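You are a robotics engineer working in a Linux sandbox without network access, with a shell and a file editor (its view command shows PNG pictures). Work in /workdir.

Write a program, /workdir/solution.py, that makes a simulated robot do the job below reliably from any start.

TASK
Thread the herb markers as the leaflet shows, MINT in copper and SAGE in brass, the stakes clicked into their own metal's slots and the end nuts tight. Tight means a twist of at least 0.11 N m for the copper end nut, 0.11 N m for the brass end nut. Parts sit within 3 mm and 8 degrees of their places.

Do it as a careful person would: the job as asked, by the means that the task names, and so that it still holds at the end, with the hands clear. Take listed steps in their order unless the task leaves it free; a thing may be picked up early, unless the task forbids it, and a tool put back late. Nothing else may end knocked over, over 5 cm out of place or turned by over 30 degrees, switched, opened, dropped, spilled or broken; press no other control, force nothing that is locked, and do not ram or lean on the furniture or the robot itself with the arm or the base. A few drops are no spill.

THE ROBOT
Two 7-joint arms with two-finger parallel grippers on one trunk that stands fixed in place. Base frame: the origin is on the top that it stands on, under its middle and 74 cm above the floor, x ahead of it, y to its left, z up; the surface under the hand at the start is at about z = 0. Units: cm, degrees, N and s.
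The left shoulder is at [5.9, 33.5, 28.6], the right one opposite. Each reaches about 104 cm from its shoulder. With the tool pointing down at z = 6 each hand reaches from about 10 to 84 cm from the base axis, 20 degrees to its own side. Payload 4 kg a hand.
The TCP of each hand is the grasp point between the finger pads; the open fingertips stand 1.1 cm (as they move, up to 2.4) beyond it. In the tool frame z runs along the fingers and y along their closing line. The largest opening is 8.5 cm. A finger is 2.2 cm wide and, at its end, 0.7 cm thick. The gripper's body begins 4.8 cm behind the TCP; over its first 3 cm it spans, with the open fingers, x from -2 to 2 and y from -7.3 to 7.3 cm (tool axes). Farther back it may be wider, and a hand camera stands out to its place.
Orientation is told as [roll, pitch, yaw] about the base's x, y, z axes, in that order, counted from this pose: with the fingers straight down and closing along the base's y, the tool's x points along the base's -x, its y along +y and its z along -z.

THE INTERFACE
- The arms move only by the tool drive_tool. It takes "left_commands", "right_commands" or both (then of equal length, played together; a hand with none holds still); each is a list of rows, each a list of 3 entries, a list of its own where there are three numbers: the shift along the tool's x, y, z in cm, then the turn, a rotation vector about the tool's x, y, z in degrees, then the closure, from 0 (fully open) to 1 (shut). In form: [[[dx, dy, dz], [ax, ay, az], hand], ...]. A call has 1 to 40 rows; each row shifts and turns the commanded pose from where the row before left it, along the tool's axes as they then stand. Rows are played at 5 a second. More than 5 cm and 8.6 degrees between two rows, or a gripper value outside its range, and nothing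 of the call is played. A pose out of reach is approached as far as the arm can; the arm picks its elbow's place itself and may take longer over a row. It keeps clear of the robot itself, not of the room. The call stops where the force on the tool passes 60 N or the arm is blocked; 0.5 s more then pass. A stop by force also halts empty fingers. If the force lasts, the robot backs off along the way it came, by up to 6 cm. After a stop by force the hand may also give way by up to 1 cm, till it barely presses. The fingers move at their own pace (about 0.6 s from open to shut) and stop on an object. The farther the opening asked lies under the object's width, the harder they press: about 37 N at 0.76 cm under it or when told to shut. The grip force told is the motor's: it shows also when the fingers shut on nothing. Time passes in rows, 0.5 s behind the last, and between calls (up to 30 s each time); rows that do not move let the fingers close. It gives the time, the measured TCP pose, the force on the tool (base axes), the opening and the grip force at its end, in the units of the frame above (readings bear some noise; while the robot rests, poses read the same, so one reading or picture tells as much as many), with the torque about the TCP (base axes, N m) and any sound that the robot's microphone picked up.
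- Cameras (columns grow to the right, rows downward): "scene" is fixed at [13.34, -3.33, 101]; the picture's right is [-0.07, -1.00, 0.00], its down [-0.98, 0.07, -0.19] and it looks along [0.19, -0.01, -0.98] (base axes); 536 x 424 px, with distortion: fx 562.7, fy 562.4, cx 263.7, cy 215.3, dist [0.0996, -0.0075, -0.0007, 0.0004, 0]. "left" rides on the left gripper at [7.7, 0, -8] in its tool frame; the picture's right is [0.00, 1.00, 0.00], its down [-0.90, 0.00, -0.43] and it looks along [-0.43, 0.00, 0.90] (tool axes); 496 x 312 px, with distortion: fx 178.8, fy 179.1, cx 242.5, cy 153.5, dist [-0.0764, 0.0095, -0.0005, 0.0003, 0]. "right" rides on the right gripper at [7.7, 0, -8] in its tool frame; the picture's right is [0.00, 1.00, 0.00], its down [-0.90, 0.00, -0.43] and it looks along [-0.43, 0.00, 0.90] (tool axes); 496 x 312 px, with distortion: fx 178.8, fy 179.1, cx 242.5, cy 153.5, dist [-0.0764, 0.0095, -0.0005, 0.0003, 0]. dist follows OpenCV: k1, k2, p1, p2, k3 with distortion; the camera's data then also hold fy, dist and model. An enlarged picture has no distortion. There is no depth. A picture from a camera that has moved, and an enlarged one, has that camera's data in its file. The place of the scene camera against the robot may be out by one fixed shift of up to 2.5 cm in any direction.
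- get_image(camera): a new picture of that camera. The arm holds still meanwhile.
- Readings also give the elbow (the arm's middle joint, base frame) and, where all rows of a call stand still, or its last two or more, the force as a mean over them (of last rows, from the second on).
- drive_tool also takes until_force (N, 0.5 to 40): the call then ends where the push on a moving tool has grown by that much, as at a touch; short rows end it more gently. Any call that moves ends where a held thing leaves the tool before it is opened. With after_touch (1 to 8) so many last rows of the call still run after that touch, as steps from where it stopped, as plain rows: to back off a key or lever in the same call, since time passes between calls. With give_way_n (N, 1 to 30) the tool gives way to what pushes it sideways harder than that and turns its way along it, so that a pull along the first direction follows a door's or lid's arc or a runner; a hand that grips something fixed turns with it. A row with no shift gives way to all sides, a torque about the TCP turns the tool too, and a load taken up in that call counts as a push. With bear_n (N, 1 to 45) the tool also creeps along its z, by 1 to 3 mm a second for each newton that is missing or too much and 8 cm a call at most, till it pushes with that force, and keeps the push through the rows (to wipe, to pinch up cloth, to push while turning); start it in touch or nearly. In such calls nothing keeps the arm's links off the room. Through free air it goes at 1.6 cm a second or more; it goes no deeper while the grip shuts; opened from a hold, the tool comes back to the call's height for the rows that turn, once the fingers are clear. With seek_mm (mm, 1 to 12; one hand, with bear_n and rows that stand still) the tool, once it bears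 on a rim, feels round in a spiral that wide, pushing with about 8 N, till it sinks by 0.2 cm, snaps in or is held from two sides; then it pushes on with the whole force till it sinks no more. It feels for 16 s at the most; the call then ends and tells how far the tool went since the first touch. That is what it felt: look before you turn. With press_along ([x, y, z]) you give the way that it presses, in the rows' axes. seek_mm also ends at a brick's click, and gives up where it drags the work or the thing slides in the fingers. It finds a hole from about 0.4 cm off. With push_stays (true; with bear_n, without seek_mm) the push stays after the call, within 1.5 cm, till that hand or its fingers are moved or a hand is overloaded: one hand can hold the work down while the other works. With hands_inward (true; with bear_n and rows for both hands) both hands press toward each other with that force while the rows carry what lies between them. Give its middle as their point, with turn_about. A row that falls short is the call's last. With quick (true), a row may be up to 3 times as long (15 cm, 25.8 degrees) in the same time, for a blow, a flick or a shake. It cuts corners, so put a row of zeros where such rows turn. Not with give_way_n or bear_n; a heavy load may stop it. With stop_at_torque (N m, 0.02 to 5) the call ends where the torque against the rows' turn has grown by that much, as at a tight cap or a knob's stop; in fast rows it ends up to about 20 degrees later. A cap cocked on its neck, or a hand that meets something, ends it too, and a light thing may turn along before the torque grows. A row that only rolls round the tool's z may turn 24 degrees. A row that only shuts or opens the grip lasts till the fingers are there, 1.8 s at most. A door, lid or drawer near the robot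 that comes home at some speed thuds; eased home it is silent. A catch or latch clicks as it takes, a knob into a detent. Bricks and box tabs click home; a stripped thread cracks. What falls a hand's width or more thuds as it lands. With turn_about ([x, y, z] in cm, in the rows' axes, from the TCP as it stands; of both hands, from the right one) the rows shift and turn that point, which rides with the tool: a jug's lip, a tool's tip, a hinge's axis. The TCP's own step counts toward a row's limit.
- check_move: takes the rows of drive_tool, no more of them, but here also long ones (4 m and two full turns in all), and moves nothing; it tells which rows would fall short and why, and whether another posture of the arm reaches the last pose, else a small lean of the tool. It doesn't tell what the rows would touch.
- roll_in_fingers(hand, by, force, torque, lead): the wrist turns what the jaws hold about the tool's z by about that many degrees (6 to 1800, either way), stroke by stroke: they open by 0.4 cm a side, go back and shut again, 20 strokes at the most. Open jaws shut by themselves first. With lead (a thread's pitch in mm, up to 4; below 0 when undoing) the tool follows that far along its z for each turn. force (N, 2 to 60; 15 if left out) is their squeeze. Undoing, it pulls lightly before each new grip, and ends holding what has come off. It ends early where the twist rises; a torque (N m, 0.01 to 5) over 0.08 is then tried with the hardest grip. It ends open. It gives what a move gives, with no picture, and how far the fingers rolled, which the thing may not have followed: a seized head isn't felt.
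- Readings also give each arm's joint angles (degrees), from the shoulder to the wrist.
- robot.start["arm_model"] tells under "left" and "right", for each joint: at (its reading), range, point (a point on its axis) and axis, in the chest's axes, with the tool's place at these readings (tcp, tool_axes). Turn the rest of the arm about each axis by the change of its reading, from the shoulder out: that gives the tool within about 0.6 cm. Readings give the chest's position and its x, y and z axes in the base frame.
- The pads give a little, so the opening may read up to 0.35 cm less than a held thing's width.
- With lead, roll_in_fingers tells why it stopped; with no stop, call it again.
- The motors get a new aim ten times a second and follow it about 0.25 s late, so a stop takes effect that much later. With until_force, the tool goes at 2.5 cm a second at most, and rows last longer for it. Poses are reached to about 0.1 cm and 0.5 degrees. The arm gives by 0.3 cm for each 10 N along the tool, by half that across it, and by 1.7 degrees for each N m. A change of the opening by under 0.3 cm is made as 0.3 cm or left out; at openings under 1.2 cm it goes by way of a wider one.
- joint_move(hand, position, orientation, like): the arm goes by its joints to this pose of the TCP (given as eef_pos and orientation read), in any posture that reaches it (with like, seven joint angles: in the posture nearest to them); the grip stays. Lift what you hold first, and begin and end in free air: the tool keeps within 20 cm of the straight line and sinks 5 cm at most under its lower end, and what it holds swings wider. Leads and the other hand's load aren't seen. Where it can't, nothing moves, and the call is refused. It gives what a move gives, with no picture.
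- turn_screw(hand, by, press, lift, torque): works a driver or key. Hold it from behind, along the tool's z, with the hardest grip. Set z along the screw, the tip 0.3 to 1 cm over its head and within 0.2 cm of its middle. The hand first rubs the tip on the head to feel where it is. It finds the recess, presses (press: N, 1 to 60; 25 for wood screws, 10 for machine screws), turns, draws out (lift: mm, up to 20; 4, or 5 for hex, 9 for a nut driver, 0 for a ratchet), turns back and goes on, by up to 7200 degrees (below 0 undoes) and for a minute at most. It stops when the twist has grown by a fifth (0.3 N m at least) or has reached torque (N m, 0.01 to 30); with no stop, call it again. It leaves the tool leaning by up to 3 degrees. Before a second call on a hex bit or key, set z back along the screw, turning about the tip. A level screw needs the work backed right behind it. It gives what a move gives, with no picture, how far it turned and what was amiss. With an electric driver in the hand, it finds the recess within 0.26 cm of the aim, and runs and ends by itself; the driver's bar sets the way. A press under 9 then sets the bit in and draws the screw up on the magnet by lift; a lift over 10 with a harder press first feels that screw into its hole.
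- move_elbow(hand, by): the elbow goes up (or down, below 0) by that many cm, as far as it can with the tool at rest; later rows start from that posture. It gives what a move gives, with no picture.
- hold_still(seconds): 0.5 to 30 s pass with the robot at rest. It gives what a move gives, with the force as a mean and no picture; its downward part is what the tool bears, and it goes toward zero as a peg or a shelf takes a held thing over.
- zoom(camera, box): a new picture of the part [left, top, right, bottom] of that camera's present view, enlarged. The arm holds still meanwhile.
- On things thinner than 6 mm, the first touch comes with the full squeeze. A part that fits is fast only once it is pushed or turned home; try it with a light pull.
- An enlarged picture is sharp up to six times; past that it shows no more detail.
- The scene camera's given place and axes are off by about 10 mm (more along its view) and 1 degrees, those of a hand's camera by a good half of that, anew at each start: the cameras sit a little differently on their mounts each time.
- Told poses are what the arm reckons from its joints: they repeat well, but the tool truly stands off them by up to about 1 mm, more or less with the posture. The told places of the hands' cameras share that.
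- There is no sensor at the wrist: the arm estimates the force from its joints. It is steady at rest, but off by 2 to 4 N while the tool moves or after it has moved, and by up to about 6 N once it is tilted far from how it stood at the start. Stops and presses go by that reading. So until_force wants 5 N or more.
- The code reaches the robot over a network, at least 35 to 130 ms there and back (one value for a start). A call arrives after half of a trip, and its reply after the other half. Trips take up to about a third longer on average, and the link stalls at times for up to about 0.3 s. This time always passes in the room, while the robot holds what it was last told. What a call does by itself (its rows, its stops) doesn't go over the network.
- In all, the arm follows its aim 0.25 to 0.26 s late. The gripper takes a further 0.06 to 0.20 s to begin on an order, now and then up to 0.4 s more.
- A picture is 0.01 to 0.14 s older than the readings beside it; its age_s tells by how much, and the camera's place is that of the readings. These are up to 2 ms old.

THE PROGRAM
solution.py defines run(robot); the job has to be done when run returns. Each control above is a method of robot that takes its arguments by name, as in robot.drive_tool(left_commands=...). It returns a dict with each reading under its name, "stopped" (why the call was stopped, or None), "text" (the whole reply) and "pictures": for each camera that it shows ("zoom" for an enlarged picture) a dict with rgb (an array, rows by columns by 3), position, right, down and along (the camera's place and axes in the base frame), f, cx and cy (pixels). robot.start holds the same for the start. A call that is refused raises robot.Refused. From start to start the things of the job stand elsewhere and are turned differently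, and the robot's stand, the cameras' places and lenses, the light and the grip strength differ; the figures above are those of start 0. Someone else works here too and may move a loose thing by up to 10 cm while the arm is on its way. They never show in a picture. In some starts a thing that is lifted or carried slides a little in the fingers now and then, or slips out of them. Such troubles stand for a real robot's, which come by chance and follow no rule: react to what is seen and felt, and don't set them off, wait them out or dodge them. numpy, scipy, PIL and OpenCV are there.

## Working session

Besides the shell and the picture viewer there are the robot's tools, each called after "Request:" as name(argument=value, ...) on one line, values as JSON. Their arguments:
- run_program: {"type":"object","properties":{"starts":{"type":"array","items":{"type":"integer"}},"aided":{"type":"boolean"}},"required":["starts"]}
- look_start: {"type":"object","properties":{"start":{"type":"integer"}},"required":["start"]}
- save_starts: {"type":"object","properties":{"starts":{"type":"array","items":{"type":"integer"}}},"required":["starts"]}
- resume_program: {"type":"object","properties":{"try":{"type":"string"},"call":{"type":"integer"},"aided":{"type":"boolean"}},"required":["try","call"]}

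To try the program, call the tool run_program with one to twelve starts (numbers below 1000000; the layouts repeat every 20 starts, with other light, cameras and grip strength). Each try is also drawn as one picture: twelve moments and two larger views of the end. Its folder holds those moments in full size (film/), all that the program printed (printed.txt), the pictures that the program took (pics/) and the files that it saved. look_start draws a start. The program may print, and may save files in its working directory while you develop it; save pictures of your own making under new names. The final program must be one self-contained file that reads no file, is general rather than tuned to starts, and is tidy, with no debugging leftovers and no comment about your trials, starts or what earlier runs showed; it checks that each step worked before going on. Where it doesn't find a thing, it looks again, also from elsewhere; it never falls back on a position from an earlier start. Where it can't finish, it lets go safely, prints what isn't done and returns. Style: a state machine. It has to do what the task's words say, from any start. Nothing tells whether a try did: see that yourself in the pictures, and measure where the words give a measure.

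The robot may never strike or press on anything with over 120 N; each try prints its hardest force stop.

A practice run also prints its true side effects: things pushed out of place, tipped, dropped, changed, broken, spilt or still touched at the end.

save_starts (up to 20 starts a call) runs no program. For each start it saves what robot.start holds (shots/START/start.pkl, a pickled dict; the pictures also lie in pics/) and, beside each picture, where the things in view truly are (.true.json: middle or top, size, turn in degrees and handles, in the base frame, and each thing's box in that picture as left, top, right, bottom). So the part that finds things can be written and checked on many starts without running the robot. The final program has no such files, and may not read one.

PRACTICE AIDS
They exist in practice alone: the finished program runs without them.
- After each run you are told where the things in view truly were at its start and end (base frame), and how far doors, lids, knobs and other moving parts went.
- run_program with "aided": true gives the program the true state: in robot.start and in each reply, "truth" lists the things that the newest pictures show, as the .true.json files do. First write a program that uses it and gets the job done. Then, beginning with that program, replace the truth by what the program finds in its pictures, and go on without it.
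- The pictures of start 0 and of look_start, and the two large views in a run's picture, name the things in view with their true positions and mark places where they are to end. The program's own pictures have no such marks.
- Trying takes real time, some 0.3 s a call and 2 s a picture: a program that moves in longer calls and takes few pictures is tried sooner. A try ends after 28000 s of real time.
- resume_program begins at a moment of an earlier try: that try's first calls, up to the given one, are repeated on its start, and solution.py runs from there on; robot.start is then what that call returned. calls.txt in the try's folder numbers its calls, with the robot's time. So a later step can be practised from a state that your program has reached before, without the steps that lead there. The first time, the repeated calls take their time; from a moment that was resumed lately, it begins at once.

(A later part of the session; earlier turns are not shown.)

```bash
cd /workdir; cat dev/j_parts.py dev/g_shapes.py
```

```text
# ---------------------------------------------------------------- telling the small parts apart

def oval(half_x, half_y, first, last):
    angles = np.radians(np.linspace(first, last, 15))
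    return [*zip(half_x * np.cos(angles), half_y * np.sin(angles))]


STROKES = {
    "M": [[(-.45, -.45), (-.42, .45), (0, -.45), (.42, .45), (.45, -.45)]],
    "I": [[(0, -.45), (0, .45)]],
    "N": [[(-.35, -.45), (-.34, .45), (.34, -.45), (.35, .45)]],
    "T": [[(-.37, .44), (.37, .44)], [(0, .44), (0, -.45)]],
    "S": [[(.31, .3), (.2, .43), (0, .46), (-.21, .41), (-.3, .25), (-.21, .1), (.25, -.04), (.35, -.22), (.26, -.4),
           (0, -.46), (-.24, -.41), (-.35, -.28)]],
    "A": [[(-.41, -.45), (0, .47), (.41, -.45)], [(-.27, -.17), (.27, -.17)]],
    "G": [oval(.41, .45, 40, 320) + [(.42, -.28), (.42, -.05), (.1, -.05)]],
    "E": [[(.33, .44), (-.32, .44), (-.32, -.44), (.36, -.44)], [(-.32, 0), (.3, 0)]],
    "O": [oval(.42, .45, 0, 360)],
    "R": [[(-.38, -.45), (-.38, .44), (.1, .44), (.28, .37), (.33, .2), (.27, .04), (.1, -.04), (-.38, -.04)],
          [(.08, -.04), (.36, -.45)]],
    "hole": [oval(.2, .2, 0, 360), [(-.1, 0), (.1, 0)]],
}
DARK_MARKS = ("I", "N", "A", "O", "hole")
FACE_STEPS = np.linspace(-0.77, 0.77, 18)
FACES = [(X, Z), (Y, Z), (-X, Z), (-Y, Z), (Z, X), (-Z, X)]
FACE_POINTS = np.array([0.9 * out + grid(-FACE_STEPS, FACE_STEPS) @ [up, np.cross(up, out)] for out, up in FACES])
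UPENDINGS = [swing(Z, out).round() for out, _ in FACES]


def pattern(mark, blur):
    """A face's brightness at its sample points, with a mean of nought."""
    canvas = np.zeros((201, 201), np.uint8)
    cv2.polylines(canvas, [np.int32(np.round(100 + np.array(line) * (100, -100))) for line in STROKES[mark]], False, 255, 19)
    ink = sample(cv2.GaussianBlur(np.float32(canvas), (0, 0), 100 * blur), 100 + 100 * grid(FACE_STEPS, FACE_STEPS)[:, ::-1])
    return unit(ink - ink.mean()) * (-1 if mark in DARK_MARKS else 1)


PATTERNS = {mark: pattern(mark, 0.06) for mark in STROKES}
OUTSIDE_HOLE = np.interp(np.linalg.norm(grid(FACE_STEPS, FACE_STEPS), axis=1), (0.3, 0.45), (0.4, 1))


def faces_seen(frame, views):
    """Each view with a face of the cube that it shows, and that face's share of all that is shown."""
    rows = []
    for view, (k, (out, _)) in itertools.product(views, enumerate(FACES)):
        facing = unit(carry(inverse(frame), view.place) - 0.9 * out) @ out
        if facing > 0.17 and view.shows(carry(frame, FACE_POINTS[k, ::5])).mean() > 0.8:
            rows.append((view, k, np.sqrt(facing)))
    return [(view, k, weight / sum(row[2] for row in rows)) for view, k, weight in rows]


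def face_misses(frames, faces, letter):
    """For each pose of a lettered cube, what its marks leave unexplained in the colours of its faces."""
    rows = []
    for view, k, weight in faces:
        colours = view.colours(FACE_POINTS[k] @ frames[:, :3, :3].transpose(0, 2, 1) + frames[:, None, :3, 3])
        colours = colours - colours.mean(axis=1, keepdims=True)
        colours /= np.sqrt((colours ** 2).sum(axis=(1, 2), keepdims=True) + 500)
        mark = PATTERNS[letter if k < 4 else "hole"]
        ink = unit(np.maximum(mark @ colours, 0) + 1e-6)
        heed = np.sqrt(weight / 2) * (1 if k < 4 else OUTSIDE_HOLE[:, None])
        rows.append((heed * (colours - mark[:, None] * ink[:, None])).reshape(len(frames), -1))
    return np.hstack(rows) if rows else np.ones((len(frames), 1))


def align_cube(frame, views, letter, moves, rounds):
    """Moves a cube by the given small moves till its marks lie on the pictures'; gives its pose and match."""
    faces = faces_seen(frame, views)

    def moved(amounts):
        steps, frames = amounts @ moves, np.tile(frame, (len(amounts), 1, 1))
        frames[:, :3, :3] = Rotation.from_rotvec(steps[:, 3:], degrees=True).as_matrix() @ frame[:3, :3]
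        frames[:, :3, 3] += steps[:, :3]
        return frames

    for _ in range(rounds):
        misses = face_misses(moved(np.vstack([np.zeros(len(moves)), np.eye(len(moves)), -np.eye(len(moves))])), faces, letter)
        slopes = np.subtract(*np.split(misses[1:], 2)) / 2
        step = np.linalg.solve(slopes @ slopes.T + 2e-4 * np.eye(len(moves)), -slopes @ misses[0])
        frames = moved(np.outer((0, 0.5, 1, 2, 4), step))
        matches = 1 - (face_misses(frames, faces, letter) ** 2).sum(axis=1)
        frame = frames[matches.argmax()]
        if matches.max() - matches[0] < 3e-4:
            break
    return frame, float(matches.max())


def read_cube(views, seeds, letters, moves):
    """The letter, pose and match of the cube that fits best, starting from poses of its bare outline."""
    found = [(letter, seed @ pose(upending), 0) for seed in seeds for upending in UPENDINGS for letter in letters]
    for keep, rounds in ((len(found), 2), (8, 4), (3, 10)):
        found = sorted(((letter, *align_cube(frame, views, letter, moves, rounds)) for letter, frame, _ in found[:keep]),
                       key=lambda row: -row[2] - 0.01 * row[1][2, 2])
    return found[0]


def tint_of(rgb):
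    """A colour as a point whose angle is its hue and whose distance from nought is its strength."""
    red, green, blue = np.log(np.asarray(rgb) + 6)
    return np.array([red - (green + blue) / 2, 0.866 * (green - blue)])


def tint_at(views, point):
    discs = [shrunk(view, point, 0.7, 0.07).rgb for view in views]
    band = np.abs(np.hypot(*(np.indices(discs[0].shape[:2]) - len(discs[0]) // 2)) - 7.5) < 2
    return tint_of(np.median(np.vstack([disc[band] for disc in discs]), axis=0))


class Kind:
    """A sort of small part. Its frame lies in its middle, with z up its hole."""

    def __init__(self, name, shape, hue, strength, letter=None):
        self.name, self.shape, self.hue, self.strength, self.letter = name, shape, hue, strength, letter
        self.half, self.radius, self.hold = {CUBE: (0.9, 0.9, 0.2), GLASS: (0.6, 0.92, 0.3), NUT: (0.9, 0.84, 0.6)}[shape]
        self.reversible = shape is GLASS or letter in ("I", "N", "O")

    def unlike(self, tint):
        along, across = turn(Z, -self.hue)[:2, :2] @ tint - (self.strength, 0)
        return float(np.hypot(along / (0.08 + 0.22 * self.strength), across / (0.07 + 0.05 * self.strength)))

    def depth(self, up):
        """How far the part reaches below its middle, with the way up given in its own axes."""
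        up = np.abs(up)
        if self.letter:
            return self.half * up.sum(axis=-1)
        return self.half * up[..., 2] + self.radius * np.hypot(up[..., 0], up[..., 1])

    def righted(self, frame, up):
        """The frame, turned over if the part looks the same both ways and its z then comes nearer to up."""
        return frame @ pose(turn(X, 180)) if self.reversible and frame[:3, 2] @ up < 0 else frame


CUBES = {letter: Kind(f"{letter} bead", CUBE, hue, strength, letter) for letter, hue, strength in (
    ("M", 0, 0.73), ("A", 35, 0.93), ("I", 54, 1.0), ("G", 131, 0.53), ("T", 179, 0.84), ("E", 217, 0.75),
    ("S", 271, 0.54), ("N", 323, 0.34), ("O", 0, 0.0), ("R", 217, 0.1))}
GLASS_BEAD = Kind("glass bead", GLASS, 127, 0.26)
NUTS = {"copper": Kind("copper end nut", NUT, 25, 0.7), "brass": Kind("brass end nut", NUT, 50, 0.83)}
KINDS = [*CUBES.values(), GLASS_BEAD, *NUTS.values()]


def tiltings(tilts, step):
    """Rotations that tip z by each of the angles in all directions, about a step apart."""
    return [turn(turn(Z, side) @ X, tilt) for tilt in tilts
            for side in np.linspace(0, 360, max(int(360 * np.sin(np.radians(tilt)) / step), 1), endpoint=False)]


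LEVEL_CUBES = list(turn(Z, np.arange(0, 90, 4.5)))
TIPPED_CUBES = [tip @ spin for tip in tiltings((22, 33, 44), 11) for spin in turn(Z, np.arange(0, 90, 10.0))]
LYING_ROUNDS, TIPPED_ROUNDS = tiltings([90], 10), tiltings((25, 35, 45, 60), 10)
FREE_MOVES = np.diag([0.03, 0.03, 0.05, 2, 2, 2])
LEVEL_MOVES = FREE_MOVES[[0, 1, 2, 5]]
CUBE_MATCH, ROUND_MATCH = 0.78, 0.42


def recognise(views, point, tint, floors):
    """The kind and pose of the part near a point and whether it lies level, or None if there is no such thing.

    Floors are the heights of what it may lie on; where there are several, it may lean from one on to another.
    """
    kinds = sorted(KINDS, key=lambda kind: kind.unlike(tint))[:3]
    small = [shrunk(view, point, 3.0, 0.04) for view in views]

    def seeds(shape, rotations, rise, level, most):
        return [seed for floor in (floors if level else floors[:1]) for seed in search_plane(
            shape, views, point[:2] - 2.8, point[:2] + 2.8, floor + rise, rotations, 0.06, most, 0.2)]

    def cube(level):
        starts = seeds(PLAIN_CUBE, LEVEL_CUBES, 0.85, True, 3) if level else seeds(PLAIN_CUBE, TIPPED_CUBES, 1.2, False, 6)
        letter, frame, match = read_cube(small, starts, [kind.letter for kind in kinds if kind.letter],
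                                         LEVEL_MOVES if level else FREE_MOVES)
        return match - CUBE_MATCH - 0.03 * (not level), CUBES[letter], frame, level

    def round_part(level):
        kind, lean = next(kind for kind in kinds if not kind.letter), 0.01 if level else 8
        starts = (seeds(kind.shape, [np.eye(3)], kind.half, True, 2) + seeds(kind.shape, LYING_ROUNDS, kind.radius, True, 2)
                  if level else seeds(kind.shape, TIPPED_ROUNDS, kind.half + 0.35, False, 4))
        frame, match = best_fit(kind.shape, starts, views, (0.3, 0.3, 0.15, lean, lean, 8), (0.1, 0.07, 0.05, 0.04), np.eye(3))
        kind = min((other for other in KINDS if other.shape is kind.shape),
                   key=lambda other: other.unlike(tint_at(views, frame[:3, 3])))
        return match - ROUND_MATCH - 0.1 * (not level), kind, frame, level

    for reader in [cube] + [round_part] * any(not kind.letter for kind in kinds):
        found = reader(True)
        if len(floors) > 1 or found[0] < 0.05:
            found = max(found, reader(False), key=lambda row: row[0])
        if found[0] > 0 and found[1].unlike(tint_at(views, found[2][:3, 3])) < 3.5:
            return found[1:]
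    return None


def follow(kind, frame, view):
    """The part's pose, if the view shows it close to a pose and at the same height."""
    shifts, turns = np.arange(-0.5, 0.51, 0.05), np.arange(-6, 7, 3) if kind.letter else [0]
    found = search_steps(kind.shape, [frame], view, grid(shifts, shifts, [0], [0], [0], turns), pose(place=frame[:3, 3]))
    found, share = fit(kind.shape, found, [view], (0.1, 0.1, 0.02, 0.01, 0.01, 3), (0.08, 0.05, 0.04), np.eye(3))
    return found if share > 0.35 and kind.unlike(tint_at([view], found[:3, 3])) < 6 else None


def in_fingers(kind, frame, view, leeway):
    """The pose of a held part. Unless it seems to have shifted by over the leeway, it is taken not to have slid."""
    axes = view.tool[:3, :3]
    steady, steady_share = fit(kind.shape, frame, [view], (0.2, 0.04, 0.01, 0.01, 0.01, 0.01), (0.15, 0.1, 0.06, 0.04, 0.03), axes)
    steps = grid(np.arange(-0.96, 1, 0.04), [0], np.arange(-0.9, 1, 0.1), [0], np.arange(-30, 33, 5), [0])
    seed = search_steps(kind.shape, [frame], view, steps, pose(axes, frame[:3, 3]), 2.6, 0.03)
    sight = unit(seed[:3, 3] - view.place)
    slid, share = best_fit(kind.shape, [shifted(seed, far * sight) for far in (-0.6, -0.3, 0, 0.3, 0.6)], [view],
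                           (0.2, 0.04, 0.2, 0.5, 3, 0.5), (0.06, 0.04, 0.03), axes)
    if max(share, steady_share) < 0.35:
        return None
    still = np.linalg.norm((steady - frame)[:3, 3]) < leeway
    alike = np.linalg.norm(np.cross((slid - steady)[:3, 3], sight)) < 0.08 and turn_between(slid, steady) < 8
    return steady if (still and alike) or steady_share > share - (0.2 if still else -0.02) else slid


# ---------------------------------------------------------------- the stakes

ON_RAILS = 2.8
STAKE_ENDS = np.outer((-BLADE, ROD_TIP), Z)
STAKE_LINE = np.linspace(STAKE_ENDS[0] + 0.4 * Z, STAKE_ENDS[1] - 0.4 * Z, 33)


def in_metal(view, metal, point):
    """The same view, showing only what is thin and has the colour of a metal."""
    red, green, blue = np.moveaxis(np.log(view.smooth + 6), -1, 0)
    brush = np.ones((int(2.6 * view.scale(point)),) * 2, np.uint8)
    ruddy, golden = (cv2.morphologyEx(np.maximum(warmth, max(np.median(warmth), wood)), cv2.MORPH_TOPHAT, brush)
                     for warmth, wood in ((red - green, 0.13), (green - blue, 0.2)))
    own = ruddy - 0.4 * golden if metal == "copper" else golden - 0.7 * ruddy
    tinted = copy.copy(view)
    tinted.rgb = tinted.smooth = np.dstack([255 * np.clip((own - 0.04) / 0.12, 0, 1)] * 3)
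    return tinted


def metal_share(frame, tinted):
    """How much of a lying stake's length has the metal's colour."""
    points = carry(frame, STAKE_LINE)[:, None] + np.outer((-0.2, 0, 0.2), unit(np.cross(frame[:3, 2], Z)))
    return float((tinted.colours(points)[..., 0] * tinted.shows(points)).max(axis=1).mean() / 255)


def lying(yaws, slopes):
    """Rotations of a lying stake, with its blade flat or on edge."""
    return [turn(Z, yaw) @ turn(Y, slope) @ np.column_stack([Y, Z, X]) @ turn(Z, spin)
            for yaw, slope, spin in itertools.product(yaws, slopes, (0, 75))]


def stake_in(view, metal, low, high, height):
    """The rough pose of a stake that lies in an overview, or None."""
    tinted = in_metal(view, metal, np.append((low + high) / 2, height))
    seed = search_plane(STAKE, [view, tinted], low, high, height, lying(range(0, 360, 3), [0]), 0.17)[0]
    frame = fit(STAKE, seed, [view, tinted], (0.5, 0.5, 0.5, 0.01, 0.01, 3), (0.3, 0.2), np.eye(3))[0]
    return frame if metal_share(frame, tinted) > 0.5 else None


def rolled(frame, views):
    """A stake's pose with the blade rolled as the views show it, and the share of its outline that fits."""
    found = [fit(STAKE, frame @ pose(turn(Z, spin)), views, (0.1, 0.1, 0.1, 1, 1, 10), (0.1, 0.06, 0.04))
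             for spin in range(-80, 81, 20)]
    return max(found, key=lambda pair: pair[1] - 0.02 * (turn_between(pair[0], frame) > 10))


def locate_stake(metal, guess, views):
    """The exact pose of a lying stake from close views, or None."""
    middle, tinted = guess[:2, 3], [in_metal(view, metal, guess[:3, 3]) for view in views]
    rotations = lying(heading(guess[:3, 2]) + grid((0, 180), np.arange(-6, 7, 2)).sum(axis=1), range(-14, 15, 7))
    seeds = [seed for height in (0.9, 1.8, ON_RAILS)
             for seed in search_plane(STAKE, views + tinted, middle - 12, middle + 12, height, rotations, 0.13, 2)]
    frame = best_fit(STAKE, seeds, views + tinted, (0.5, 1, 0.5, 6, 3, 15), (0.3, 0.2, 0.1, 0.06))[0]
    frame, share = rolled(frame, views)
    return frame if share > 0.4 and max(metal_share(frame, view) for view in tinted) > 0.5 else None


def offered_stake(frame, giver_view, taker_view):
    """The pose of a stake that is held by its collar, as both hands' cameras see it, or None."""
    collar, axes, views = carry(frame, Z * COLLAR / 2), giver_view.tool[:3, :3], [giver_view, taker_view]
    shifts = np.arange(-0.8, 0.81, 0.1)
    steps = grid(shifts, [0], shifts, [0], np.arange(-20, 20.1, 0.5), [0])
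    seed = search_steps(STAKE, [frame], taker_view, steps, pose(axes, collar), 8.0, 0.06)
    found = best_fit(STAKE, [frame, seed], views, (0.3, 0.3, 0.3, 4, 4, 4), (0.2, 0.1, 0.06, 0.04), about=collar)[0]
    found, share = rolled(found, views)
    return found if share > 0.35 else None


def hanging_stake(frame, view):
    """The pose of a stake that is held by its rod, or None. It may have slid along the rod and swung between the pads."""
    steps = grid([0], [0], np.arange(-0.6, 1.6, 0.1), [0], np.arange(-15, 15.1, 0.25), [0])
    pads = view.tool @ pose(place=0.5 * Z)
    seed = search_steps(STAKE, [frame], view, steps, pads, 4.5)
    found, share = best_fit(STAKE, [frame, seed], [view], (0.001, 0.02, 0.1, 0.5, 3, 8), (0.06, 0.04, 0.03, 0.02),
                            pads[:3, :3], pads[:3, 3])
    return found if share > 0.35 else None


def on_axis(kind, frame, view):
    """The pose of a part on its rod, or of a stake (no kind) in its slot, if the view shows it at or just above a pose."""
    shape, turns = (kind.shape, np.arange(-45, 45, 3) if kind.letter else [0]) if kind else (STAKE, [0])
    shifts = (-0.05, 0, 0.05)
    seed = search_steps(shape, [frame], view, grid(shifts, shifts, np.arange(-0.1, 0.8, 0.1), [0], [0], turns), frame)
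    found, share = best_fit(shape, [seed, frame], [view], (0.03, 0.03, 0.1, 0.5, 0.5, 3), (0.08, 0.05, 0.04))
    coloured = kind is None or kind.unlike(tint_at([view], found[:3, 3])) < 6
    return found if share > 0.35 and coloured else None


# ---------------------------------------------------------------- the things of the kit

WORDS = {"copper": "MINT", "brass": "SAGE"}
JIG_TOP, SLOT_OFFSET = 7.4, 4.5
BLADE, COLLAR, ROD_TIP = 6.2, 1.2, 10.4
COLLAR_WIDTH, ROD_WIDTH = 1.8, 0.48


def jig_shape():
    """The top of the jig; x runs along the slots."""
    edges = [rectangle(7.985, 3.18, step=0.53)]
    for side, half in itertools.product((1, -1), ((1.977, 1.576), (0.77, 0.2))):
        edges.append(rectangle(*half, middle=(side * SLOT_OFFSET, 0), step=0.23))
    return Shape(edges)


def stake_shape():
    """From the collar's underside, z runs up the rod and x across the blade."""
    width, thick = 0.69, 0.11
    out, end = turn(Y, np.linspace(90, 270, 11)) @ Z, (width - BLADE) * Z
    edges = [ring(0.89, COLLAR - 0.12, (1, 0), (0.7, 0.7)), ring(0.78, COLLAR, (0, 1))]
    for face in (Y, -Y):
        edges += [crease(width * side + thick * face - 0.1 * Z, width * side + thick * face + end, face, side, 0.37)
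                  for side in (X, -X)]
        edges.append(np.hstack([end + thick * face + width * out, np.cross(Y, out), np.tile(face, (len(out), 1)), out]))
    collar, arc = [(0.6, 0), (0.78, 0), (0.86, 0.03), (0.89, 0.13), (0.89, 0.45)], np.radians([0, 25, 50, 75, 89])
    skins = [lathe(collar + [(0.89, 0.75), (0.89, COLLAR - 0.12)]),
             lathe([(0.24, z) for z in np.linspace(COLLAR + 0.5, ROD_TIP - 0.5, 18)]),
             lathe(np.column_stack([0.25 * np.cos(arc), ROD_TIP - 0.25 + 0.25 * np.sin(arc)]), 8),
             np.array([np.hstack([end + y * Y + width * out, out]) for y in np.linspace(-0.07, 0.07, 8)])]
    return Shape(edges, skins, [Block.between((-0.6, -0.6, 0.08), (0.6, 0.6, 1.0))])


def cube_shape(holes):
    edges = [ring(0.31, side * 0.9, (0, side), count=12) for side in holes]
    for a, b in itertools.combinations(np.vstack([np.eye(3), -np.eye(3)]), 2):
        if a @ b == 0:
            along = 0.8 * np.cross(a, b)
            edges.append(crease(0.88 * (a + b) - along, 0.88 * (a + b) + along, a, b, 0.22))
    return Shape(edges)


def glass_shape():
    heights = np.linspace(-1, 1, 7)
    edges = [edge for side in (1, -1) for edge in (ring(0.715, side * 0.62, (0, side), (0.87, 0.5 * side), 24),
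                                                   ring(0.3, side * 0.62, (0, side), count=14))]
    return Shape(edges, [lathe(np.column_stack([0.925 - 0.16 * heights ** 2, 0.62 * heights]))])


def nut_shape():
    arc = np.radians(np.linspace(20, 88, 7))
    skins = [lathe([(0.81, z) for z in np.linspace(-0.9, 0.24, 7)]),
             lathe(np.column_stack([0.77 * np.cos(arc), 0.28 + 0.645 * np.sin(arc)]))]
    return Shape([ring(0.82, -0.9, (0, -1), (1, 0), 24), ring(0.81, 0.24, (1, 0), (0.6, 0.8), 24)], skins,
                 [Block.between((-0.55, -0.55, -0.8), (0.55, 0.55, 0.55))])


JIG, STAKE, GLASS, NUT = jig_shape(), stake_shape(), glass_shape(), nut_shape()
CUBE, PLAIN_CUBE = cube_shape((1, -1)), cube_shape(())
```

```bash
cd /workdir; cat dev/f_rig.py dev/x_drop.py dev/x_dp.py
```

```text
# ---------------------------------------------------------------- moving and looking

class Setback(Exception):
    """A step did not work; it may be tried again."""


class Refusal(Setback):
    """The robot would not carry out a call."""


class OutOfReach(Setback):
    """An arm has no pose for what it is to do."""


SWIVELS = np.arange(-50.0, 81.0, 10.0)
NO_LOAD = np.zeros((0, 4))


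class Rig:
    """The robot with its last readings, the poses it was told to hold and the things around it."""

    def __init__(self, robot):
        self.robot, self.state = robot, robot.start
        chest = pose(np.array(self.state["chest axes"]).T, self.state["chest position"])
        self.arms = {h: Arm(self.state["arm_model"][h], chest) for h in HANDS}
        self.eyes = {h: Eye(inverse(self.tool(h)) @ camera_pose(self.state["pictures"][h])) for h in HANDS}
        self.aims = {h: self.tool(h) for h in HANDS}
        self.closures = dict.fromkeys(HANDS, 0.0)
        self.loads = dict.fromkeys(HANDS, NO_LOAD)
        self.met = {h: [] for h in HANDS}
        self.things, self.screens, self.sounds = {}, [], ""
        self.lenses = {h: self.view(h, self.state["pictures"][h]) for h in HANDS}

    def call(self, name, **arguments):
        try:
            self.state = {**self.state, **getattr(self.robot, name)(**arguments)}
        except self.robot.Refused as refusal:
            raise Refusal(f"{name} was refused: {refusal}") from refusal
        self.sounds += "".join(line for line in self.state["text"].splitlines() if line.startswith("heard"))
        return self.state

    def check_for_drop(self):
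        if "left the tool" in str(self.state["stopped"]):
            raise Setback("it has slipped out of the fingers")

    def tool(self, hand):
        turned = Rotation.from_euler("xyz", self.state[f"{hand}_orientation"], degrees=True)
        return pose(turned.as_matrix() @ DOWN, self.state[f"{hand}_eef_pos"])

    def joints(self, hand):
        return np.array(self.state[f"{hand}_joint angles"], float)

    def gap(self, hand):
        return float(self.state[f"{hand}_finger_gap"])

    def force(self, hand):
        return np.array(self.state[f"{hand}_wrist_force"], float)

    # --- what is in the way

    def robot_blocks(self, hand, with_load=False):
        """The trunk, both arms' feet and the other arm."""
        other = OTHER[hand]
        arm, tool = self.arms[other], self.tool(other)
        elbow, wrist, _ = (a[0] for a in arm.forward(self.joints(other)))
        feet = [Block.capsule(a.shoulder * (1, 1, 0), a.shoulder, 5.5) for a in self.arms.values()]
        limbs = [Block.capsule(arm.shoulder, elbow, 6), Block.capsule(elbow, wrist, 6)]
        load = [Block(pose(place=ball[:3]), (0, 0, 0), ball[3]) for ball in self.loads[other]]
        return TRUNK + feet + limbs + [block.moved(tool) for block in hand_blocks(self.gap(other)) + load * with_load]

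    def blocks(self, but=()):
        return [block for name, blocks in self.things.items() if name not in but for block in blocks]

    def hand_room(self, hand, tools, gap=None, but=(), load=None):
        """The least clearance of the hand and its load at each of the tool poses."""
        balls = hand_balls(self.gap(hand) if gap is None else gap)
        balls = place_balls(tools, np.vstack([balls, self.loads[hand] if load is None else load]))
        return np.minimum(clearance(balls, self.blocks(but)), clearance(balls, self.robot_blocks(hand, True)) - 0.3)

    def arm_room(self, hand, joints):
        return clearance(arm_balls(self.arms[hand], joints), self.blocks() + self.robot_blocks(hand))

    def line_room(self, hand, start, goal):
        """The least clearance of the hand on a straight move without a turn."""
        return self.hand_room(hand, np.linspace(start, goal, 9)).min()

    def posture(self, hand, tools):
        """The best joint angles for the first of the poses that serve for all of them, and their cost."""
        arm = self.arms[hand]
        options = np.stack([arm.postures(tool, SWIVELS) for tool in tools])
        slack = arm.slack(options).min(axis=0)
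        room = self.arm_room(hand, options.reshape(-1, 7)).reshape(len(tools), -1).min(axis=0)
        jumps = np.abs(options - options[0]).max(axis=(0, 2))
        lift, twist = options[..., 1].min(axis=0), options[..., 5].min(axis=0)
        fit = (slack >= (10, 6, 10, 2.5, 10, 5, 10)).all(axis=1) & (room > 1) & (jumps < 100) & (twist > 12)
        fit &= carry(tools[0], -arm.links[2] * Z)[0] > -3
        cost = (np.maximum(1 - slack / (30, 20, 30, 10, 30, 20, 40), 0) ** 2).sum(axis=1) * 3
        cost += ((SWIVELS - 25) / 50) ** 2 + np.maximum(1 - room / 6, 0)
        cost += np.maximum(1 - lift / 15, 0) + np.maximum(1 - twist / 35, 0)
        cost += np.abs(options[0] - self.joints(hand)).max(axis=1) / 300
        cost += sum(3 * (np.abs(options - joints)[..., :6].max(axis=2).min(axis=0) < 20) for joints in self.met[hand])
        best = int(np.argmin(np.where(fit, cost, np.inf)))
        return (options[0, best], float(cost[best])) if fit[best] else (None, np.inf)

    # --- moves

    def settle(self, hand, aim):
        """Keeps the commanded pose unless the tool has ended elsewhere."""
        tool = self.tool(hand)
        near = np.linalg.norm(tool[:3, 3] - aim[:3, 3]) < 0.1 and turn_between(tool, aim) < 0.45
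        self.aims[hand] = aim if near else tool

    def drive(self, hand, rows, **options):
        self.call("drive_tool", **{f"{hand}_commands": rows}, **options)

    def rest_rows(self, hand, count):
        return [[[0.0] * 3, [0.0] * 3, self.closures[hand]]] * count

    def glide(self, hand, goal, step=2.5, **options):
        """A straight move; tells whether it got there."""
        start = self.aims[hand]
        shift = goal[:3, 3] - start[:3, 3]
        twist = Rotation.from_matrix(start[:3, :3].T @ goal[:3, :3]).as_rotvec()
        count = int(np.clip(np.ceil(max(np.linalg.norm(shift) / step, np.degrees(np.linalg.norm(twist)) / 6)), 1, 40))
        axes = start[:3, :3] @ Rotation.from_rotvec(np.outer(np.arange(count) / count, twist)).as_matrix()
        self.drive(hand, [[(shift @ a / count).tolist(), np.degrees(twist / count).tolist(), self.closures[hand]]
                          for a in axes], **options)
        self.settle(hand, goal)
        tool = self.tool(hand)
        return not self.state["stopped"] and np.linalg.norm(tool[:3, 3] - goal[:3, 3]) < 0.4

    def go(self, hand, goal, step=2.5):
        """A straight move through free air; if the arm meets something, it goes back and shuns that posture."""
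        start = self.aims[hand]
        if not self.glide(hand, goal, step) and (self.state["stopped"] or not self.glide(hand, goal, step)):
            self.check_for_drop()
            reason = self.state["stopped"] or "out of reach"
            self.met[hand].append(self.joints(hand))
            self.glide(hand, start, step)
            raise Setback(f"the {hand} hand did not get to its goal: {reason}")

    def grip(self, hand, gap):
        self.closures[hand] = float(np.clip(1 - gap / OPEN, 0, 1))
        self.drive(hand, self.rest_rows(hand, 1))
        return self.gap(hand)

    def room(self, hand, joints):
        """The least clearance of the arm, its hand and its load, and the TCP's place, for rows of joint angles."""
        tools = self.arms[hand].forward(joints)[2]
        return np.minimum(self.hand_room(hand, tools), self.arm_room(hand, joints)), tools[:, :3, 3]

    def path_is_free(self, hand, start, end, margin):
        """Whether the arm can turn its joints evenly from one posture to another; near a tight end it needs less room."""
        room, places = self.room(hand, np.linspace(start, end, 8 + int(np.abs(end - start).max() / 2)))
        ramps = [room[k] - 0.3 + np.linalg.norm(places - places[k], axis=1) * margin / 8 for k in (0, -1)]
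        return bool((room >= np.minimum(np.minimum(*ramps), margin)).all())

    def waypoints(self, hand, start, end):
        """Free postures that a way may lead through: above its ends, high on the arm's own side, and strewn round these."""
        arm = self.arms[hand]
        tools = [shifted(frame, Z * max(height - frame[2, 3], 3))
                 for height in (14, 22, 30, 38) for frame in arm.forward(np.linspace(start, end, 3))[2]]
        tools += [pose(downward(yaw), (32, 17 * arm.side, 34)) for yaw in (0, 90, -90, 180)]
        stops = [stop for stop, _ in (self.posture(hand, [tool]) for tool in tools) if stop is not None]
        seeds = np.array([start, end] * 3 + stops)
        strewn = seeds + np.random.default_rng(0).normal(size=(12, *seeds.shape)) * np.linspace(6, 30, 12)[:, None, None]
        stops = np.vstack([*stops, *strewn])
        room, places = self.room(hand, stops)
        handy = (arm.slack(stops).min(axis=1) > 2.5) & (stops[:, 1::2].min(axis=1) > 6)
        return stops[handy & (room > 2.8) & (np.abs(places - (30, 0, 25)) < (25, 48, 25)).all(axis=1)]

    def route(self, hand, start, end):
        """The postures to pass through between two others. A leg is only tested once the shortest way needs it."""
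        if self.path_is_free(hand, start, end, 2.5):
            return []
        stops = np.vstack([start, self.waypoints(hand, start, end), end])
        last = len(stops) - 1
        for margin in (2.5, 1.2):
            lengths, free = np.abs(stops[:, None] - stops).max(axis=-1) + 25, set()
            for _ in range(400):
                before, way = dijkstra(lengths, indices=0, return_predecessors=True)[1], [last]
                while way[0] > 0:
                    way.insert(0, before[way[0]])
                if way[0] < 0:
                    break
                untested = set(zip(way, way[1:])) - free
                if not untested:
                    return stops[way[1:-1]]
                leg = min(untested, key=lambda leg: (leg[0] != 0, leg[1] != last))
                if self.path_is_free(hand, stops[leg[0]], stops[leg[1]], margin):
                    free.add(leg)
                else:
                    lengths[leg] = lengths[leg[::-1]] = np.inf
        self.met[hand].append(end)
        raise OutOfReach(f"there is no free way for the {hand} arm")

    def joint_move(self, hand, goal, posture):
        """Gives the reason if the move was stopped."""
        angles = Rotation.from_matrix(goal[:3, :3] @ DOWN).as_euler("xyz", degrees=True)
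        self.call("joint_move", hand=hand, position=goal[:3, 3].tolist(), orientation=angles.tolist(), like=posture.tolist())
        self.settle(hand, goal)
        return self.state["stopped"]

    def turn_joints(self, hand, start, end, goal=None):
        """Turns the joints evenly, in stages so short that the robot has no cause to choose another way."""
        tools = self.arms[hand].forward(np.linspace(start, end, 21))[2]
        goal, places = tools[-1] if goal is None else goal, tools[:, :3, 3]
        stray = np.linalg.norm(places - np.linspace(places[0], places[-1], 21), axis=1).max()
        if stray < 14 and min(places[0, 2], places[-1, 2]) - places[:, 2].min() < 3.5:
            try:
                reason = self.joint_move(hand, goal, end)
            except Refusal:
                if np.abs(end - start).max() < 15:
                    raise
            else:
                if not reason:
                    return
                self.check_for_drop()
                self.met[hand] += [self.joints(hand), end]
                self.joint_move(hand, tools[0], start)
                raise Setback(f"the {hand} arm did not get to its goal: {reason}")
        self.turn_joints(hand, start, (start + end) / 2)
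        self.turn_joints(hand, (start + end) / 2, end, goal)

    def travel(self, hand, goal, posture=None):
        """Takes the tool to a pose, round whatever is in the way."""
        posture = self.posture(hand, [goal])[0] if posture is None else posture
        if posture is None:
            raise OutOfReach(f"the {hand} arm cannot reach its goal")
        for stop in self.route(hand, self.joints(hand), posture):
            self.turn_joints(hand, self.joints(hand), stop)
        self.turn_joints(hand, self.joints(hand), posture, goal)

    def park(self, hand):
        """Takes a hand to its own side, out of the other's way."""
        place = (40, 40 * self.arms[hand].side, 32)
        if np.linalg.norm(self.tool(hand)[:3, 3] - place) > 3:
            goals = [pose(downward(yaw), place) for yaw in range(0, 360, 30)]
            self.travel(hand, min(goals, key=lambda goal: self.posture(hand, [goal])[1]))

    def choose(self, hand, options):
        """Of options given as a cost, tool poses and notes, the cheapest within reach: its poses, a posture, its notes."""
        best = (np.inf, None)
        for cost, tools, *notes in sorted(options, key=lambda option: option[0]):
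            if cost >= best[0]:
                break
            posture, strain = self.posture(hand, tools)
            best = min(best, (cost + strain, tools, posture, *notes), key=lambda row: row[0])
        if best[1] is None:
            raise OutOfReach(f"the {hand} arm finds no pose for its next move")
        return best[1:]

    # --- pictures

    def view(self, hand, picture):
        tool = self.tool(hand)
        fingers = [screen.moved(tool) for screen in hand_screens(self.gap(hand))]
        return View(picture, self.eyes[hand], tool, fingers + self.robot_blocks(hand) + self.screens)

    def look_round(self, hand):
        return self.view(hand, self.call("get_image", camera=hand)["pictures"][hand])

    def look(self, hand, points, spare=0.0):
        """An enlarged picture that takes in the points with so many cm to spare."""
        lens, points = self.lenses[hand], np.atleast_2d(points)
        local = carry(inverse(self.tool(hand) @ lens.eye.mount @ lens.eye.error), points)
        at = np.clip(lens.pixels(local), 0, lens.size)
        extent = np.ptp(at, axis=0) + 2 * spare * lens.focal[0] / max(np.linalg.norm(local, axis=1).min(), 1.0)
        size = lens.size * np.clip((extent / lens.size).max(), 1 / 6, 1)
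        corner = np.clip((at.min(axis=0) + at.max(axis=0) - size) / 2, 0, lens.size - size)
        box = [int(round(v)) for v in (*corner, *(corner + size))]
        return self.view(hand, self.call("zoom", camera=hand, box=box)["pictures"]["zoom"])

    @staticmethod
    def viewpoint(target, distance, yaw, lean=0.0, aside=0.0):
        """The tool pose from which the camera sees a target clear of the fingers."""
        rotation = downward(yaw, lean)
        return pose(rotation, np.asarray(target) - rotation @ (CAMERA + distance * unit((-0.2, 0, 1)) + aside * Y))

    def take_vantage(self, hand, target, distance, lean=0.0, asides=(0,), shunned=()):
        """Goes where the camera sees a target, unlike the shunned poses; gives the poses that are so far aside."""
        self.park(OTHER[hand])
        options, around = [], target + 1.2 * grid((-1, 1), (-1, 1), (0, 0.7))
        for yaw, more, farther in itertools.product(range(0, 360, 45), (0, 15, -15, 30, -30), (0, 6)):
            tools = [self.viewpoint(target, distance + farther, yaw, lean + more, aside) for aside in asides]
            if self.line_room(hand, tools[0], tools[-1]) > 2:
                hidden = np.mean([np.any([screen.hides(carry(tool, CAMERA), around)
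                                          for screen in self.screens + self.robot_blocks(hand)], axis=0) for tool in tools])
                repeats = sum(turn_between(tools[0], tool) < 60 for tool in shunned)
                options.append((abs(more) / 30 + farther / 4 + 6 * hidden + 2 * repeats, tools))
        tools, posture = self.choose(hand, options)
        self.travel(hand, tools[0], posture)
        return tools


# ======== dev: forced drops
import random
class DR: left={}; rng=None
_travel=Rig.travel
def carry_to(self,goal,posture):
    rig,h=self.rig,self.hand; key=(len(self.steps),self.hold.width<1)
    if DR.rng is None: DR.rng=random.Random(int(abs(self.bench.jig[0,3])*1000))
    if key not in DR.left: DR.left[key]=1 if DR.rng.random()<(DROP_STAKE if not self.step.kind else DROP_PART) else 0
    if DR.left[key]:
        DR.left[key]-=1; stops=[rig.joints(h),*rig.route(h,rig.joints(h),posture),posture]
        f=DR.rng.random()*(len(stops)-1); k=int(f); mid=stops[k]+(f-k)*(stops[k+1]-stops[k])
        for s in stops[1:k+1]+[mid]: rig.turn_joints(h,rig.joints(h),s)
        say('  FORCED DROP',self.describe(self.step),'at',tf(self.held_pose()))
        rig.grip(h,self.hold.width+1.5); rig.call('hold_still',seconds=2); rig.grip(h,0); self.setbacks-=1
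        raise Setback('forced drop')
    rig.travel(h,goal,posture); self.check_hold()
Job.carry_to=carry_to
DROP_STAKE,DROP_PART=0.0,0.8
```

```bash
cd /workdir; for s in 80 85 87; do echo == $s; grep -n "FORCED DROP" runs/028_start$s/trace.txt | tail -2 | cut -c1-200; done; cat tr.sh; cat show.py | head -40; cat off.py
```

```text
== 80
442:  FORCED DROP E bead on the brass stake at [42.57  0.06 16.53] z[0.09 0.07 0.99] head 15.5
545:  FORCED DROP T bead on the copper stake at [34.34 -6.3  23.95] z[-0. -0.  1.] head 2.0
== 85
267:  FORCED DROP glass bead on the brass stake at [ 15.63 -15.91   7.9 ] z[ 1.    0.01 -0.  ] head -89.5
412:  FORCED DROP T bead on the copper stake at [22.45  1.61 23.18] z[ 0. -0.  1.] head -50.6
== 87
194:  FORCED DROP glass bead on the copper stake at [43.38  2.47 22.03] z[-0.  0.  1.] head 25.1
#!/bin/bash
# tr.sh RUN from to : trace between call numbers
awk -v a=$2 -v b=$3 '{ if (match($0,/^  #[0-9]+/)) n=substr($0,4,RLENGTH-3)+0; if (n>=a && n<=b) print }' /workdir/runs/$1/trace.txt | grep -v "^  #[0-9]* zoom" | sed 's/head pan, tilt: [^|]*|//; s/drive_tool/dt/; s/joint_move/jm/; s/; the commanded pos.*//' | cut -c1-${4:-240}
# show.py RUNDIR cols scale n1 n2 ... : logged pictures with fitted outlines
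from lib import *
import sys
d=readlog(os.path.basename(sys.argv[1])); ims=[]
for l in d['log']:
    if any(str(l['n'])==t or l['tag'].endswith('_'+t) for t in sys.argv[4:]):
        e=Eye(l['mount']); e.error=l['eye']; v=View(l['pic'],e,l['tool'],[s.moved(l['tool']) for s in hand_screens(l['gap'])])
        im=bgr(v.rgb)
        for name,F in l.get('drawn',[]): overlay(v,globals()[name],F,im=im)
        cv2.putText(im,l['tag'],(4,16),0,.6,(0,255,255),2); ims.append(im)
montage(ims,'v/m.png',int(sys.argv[2]),float(sys.argv[3]))
# offline restore of a logged moment on the kinematic mock
from mock import *
import sys
src=open('/workdir/dev/x_log.py').read(); exec(src[src.index('def restore'):src.index('def wrap_state')])
def offline(run,n,only=()):
    V,d=runlog(run,only); m=pickle.loads(d['marks'][n]); R=Mock(0); R.start['arm_model']=d['fixed']['model']
    R.st.update(m.get('readings',{})); R.start.update(m.get('readings',{})); j=Job(R); restore(j,m,d['fixed']); R.arms=j.rig.arms
    return j,V,m
```

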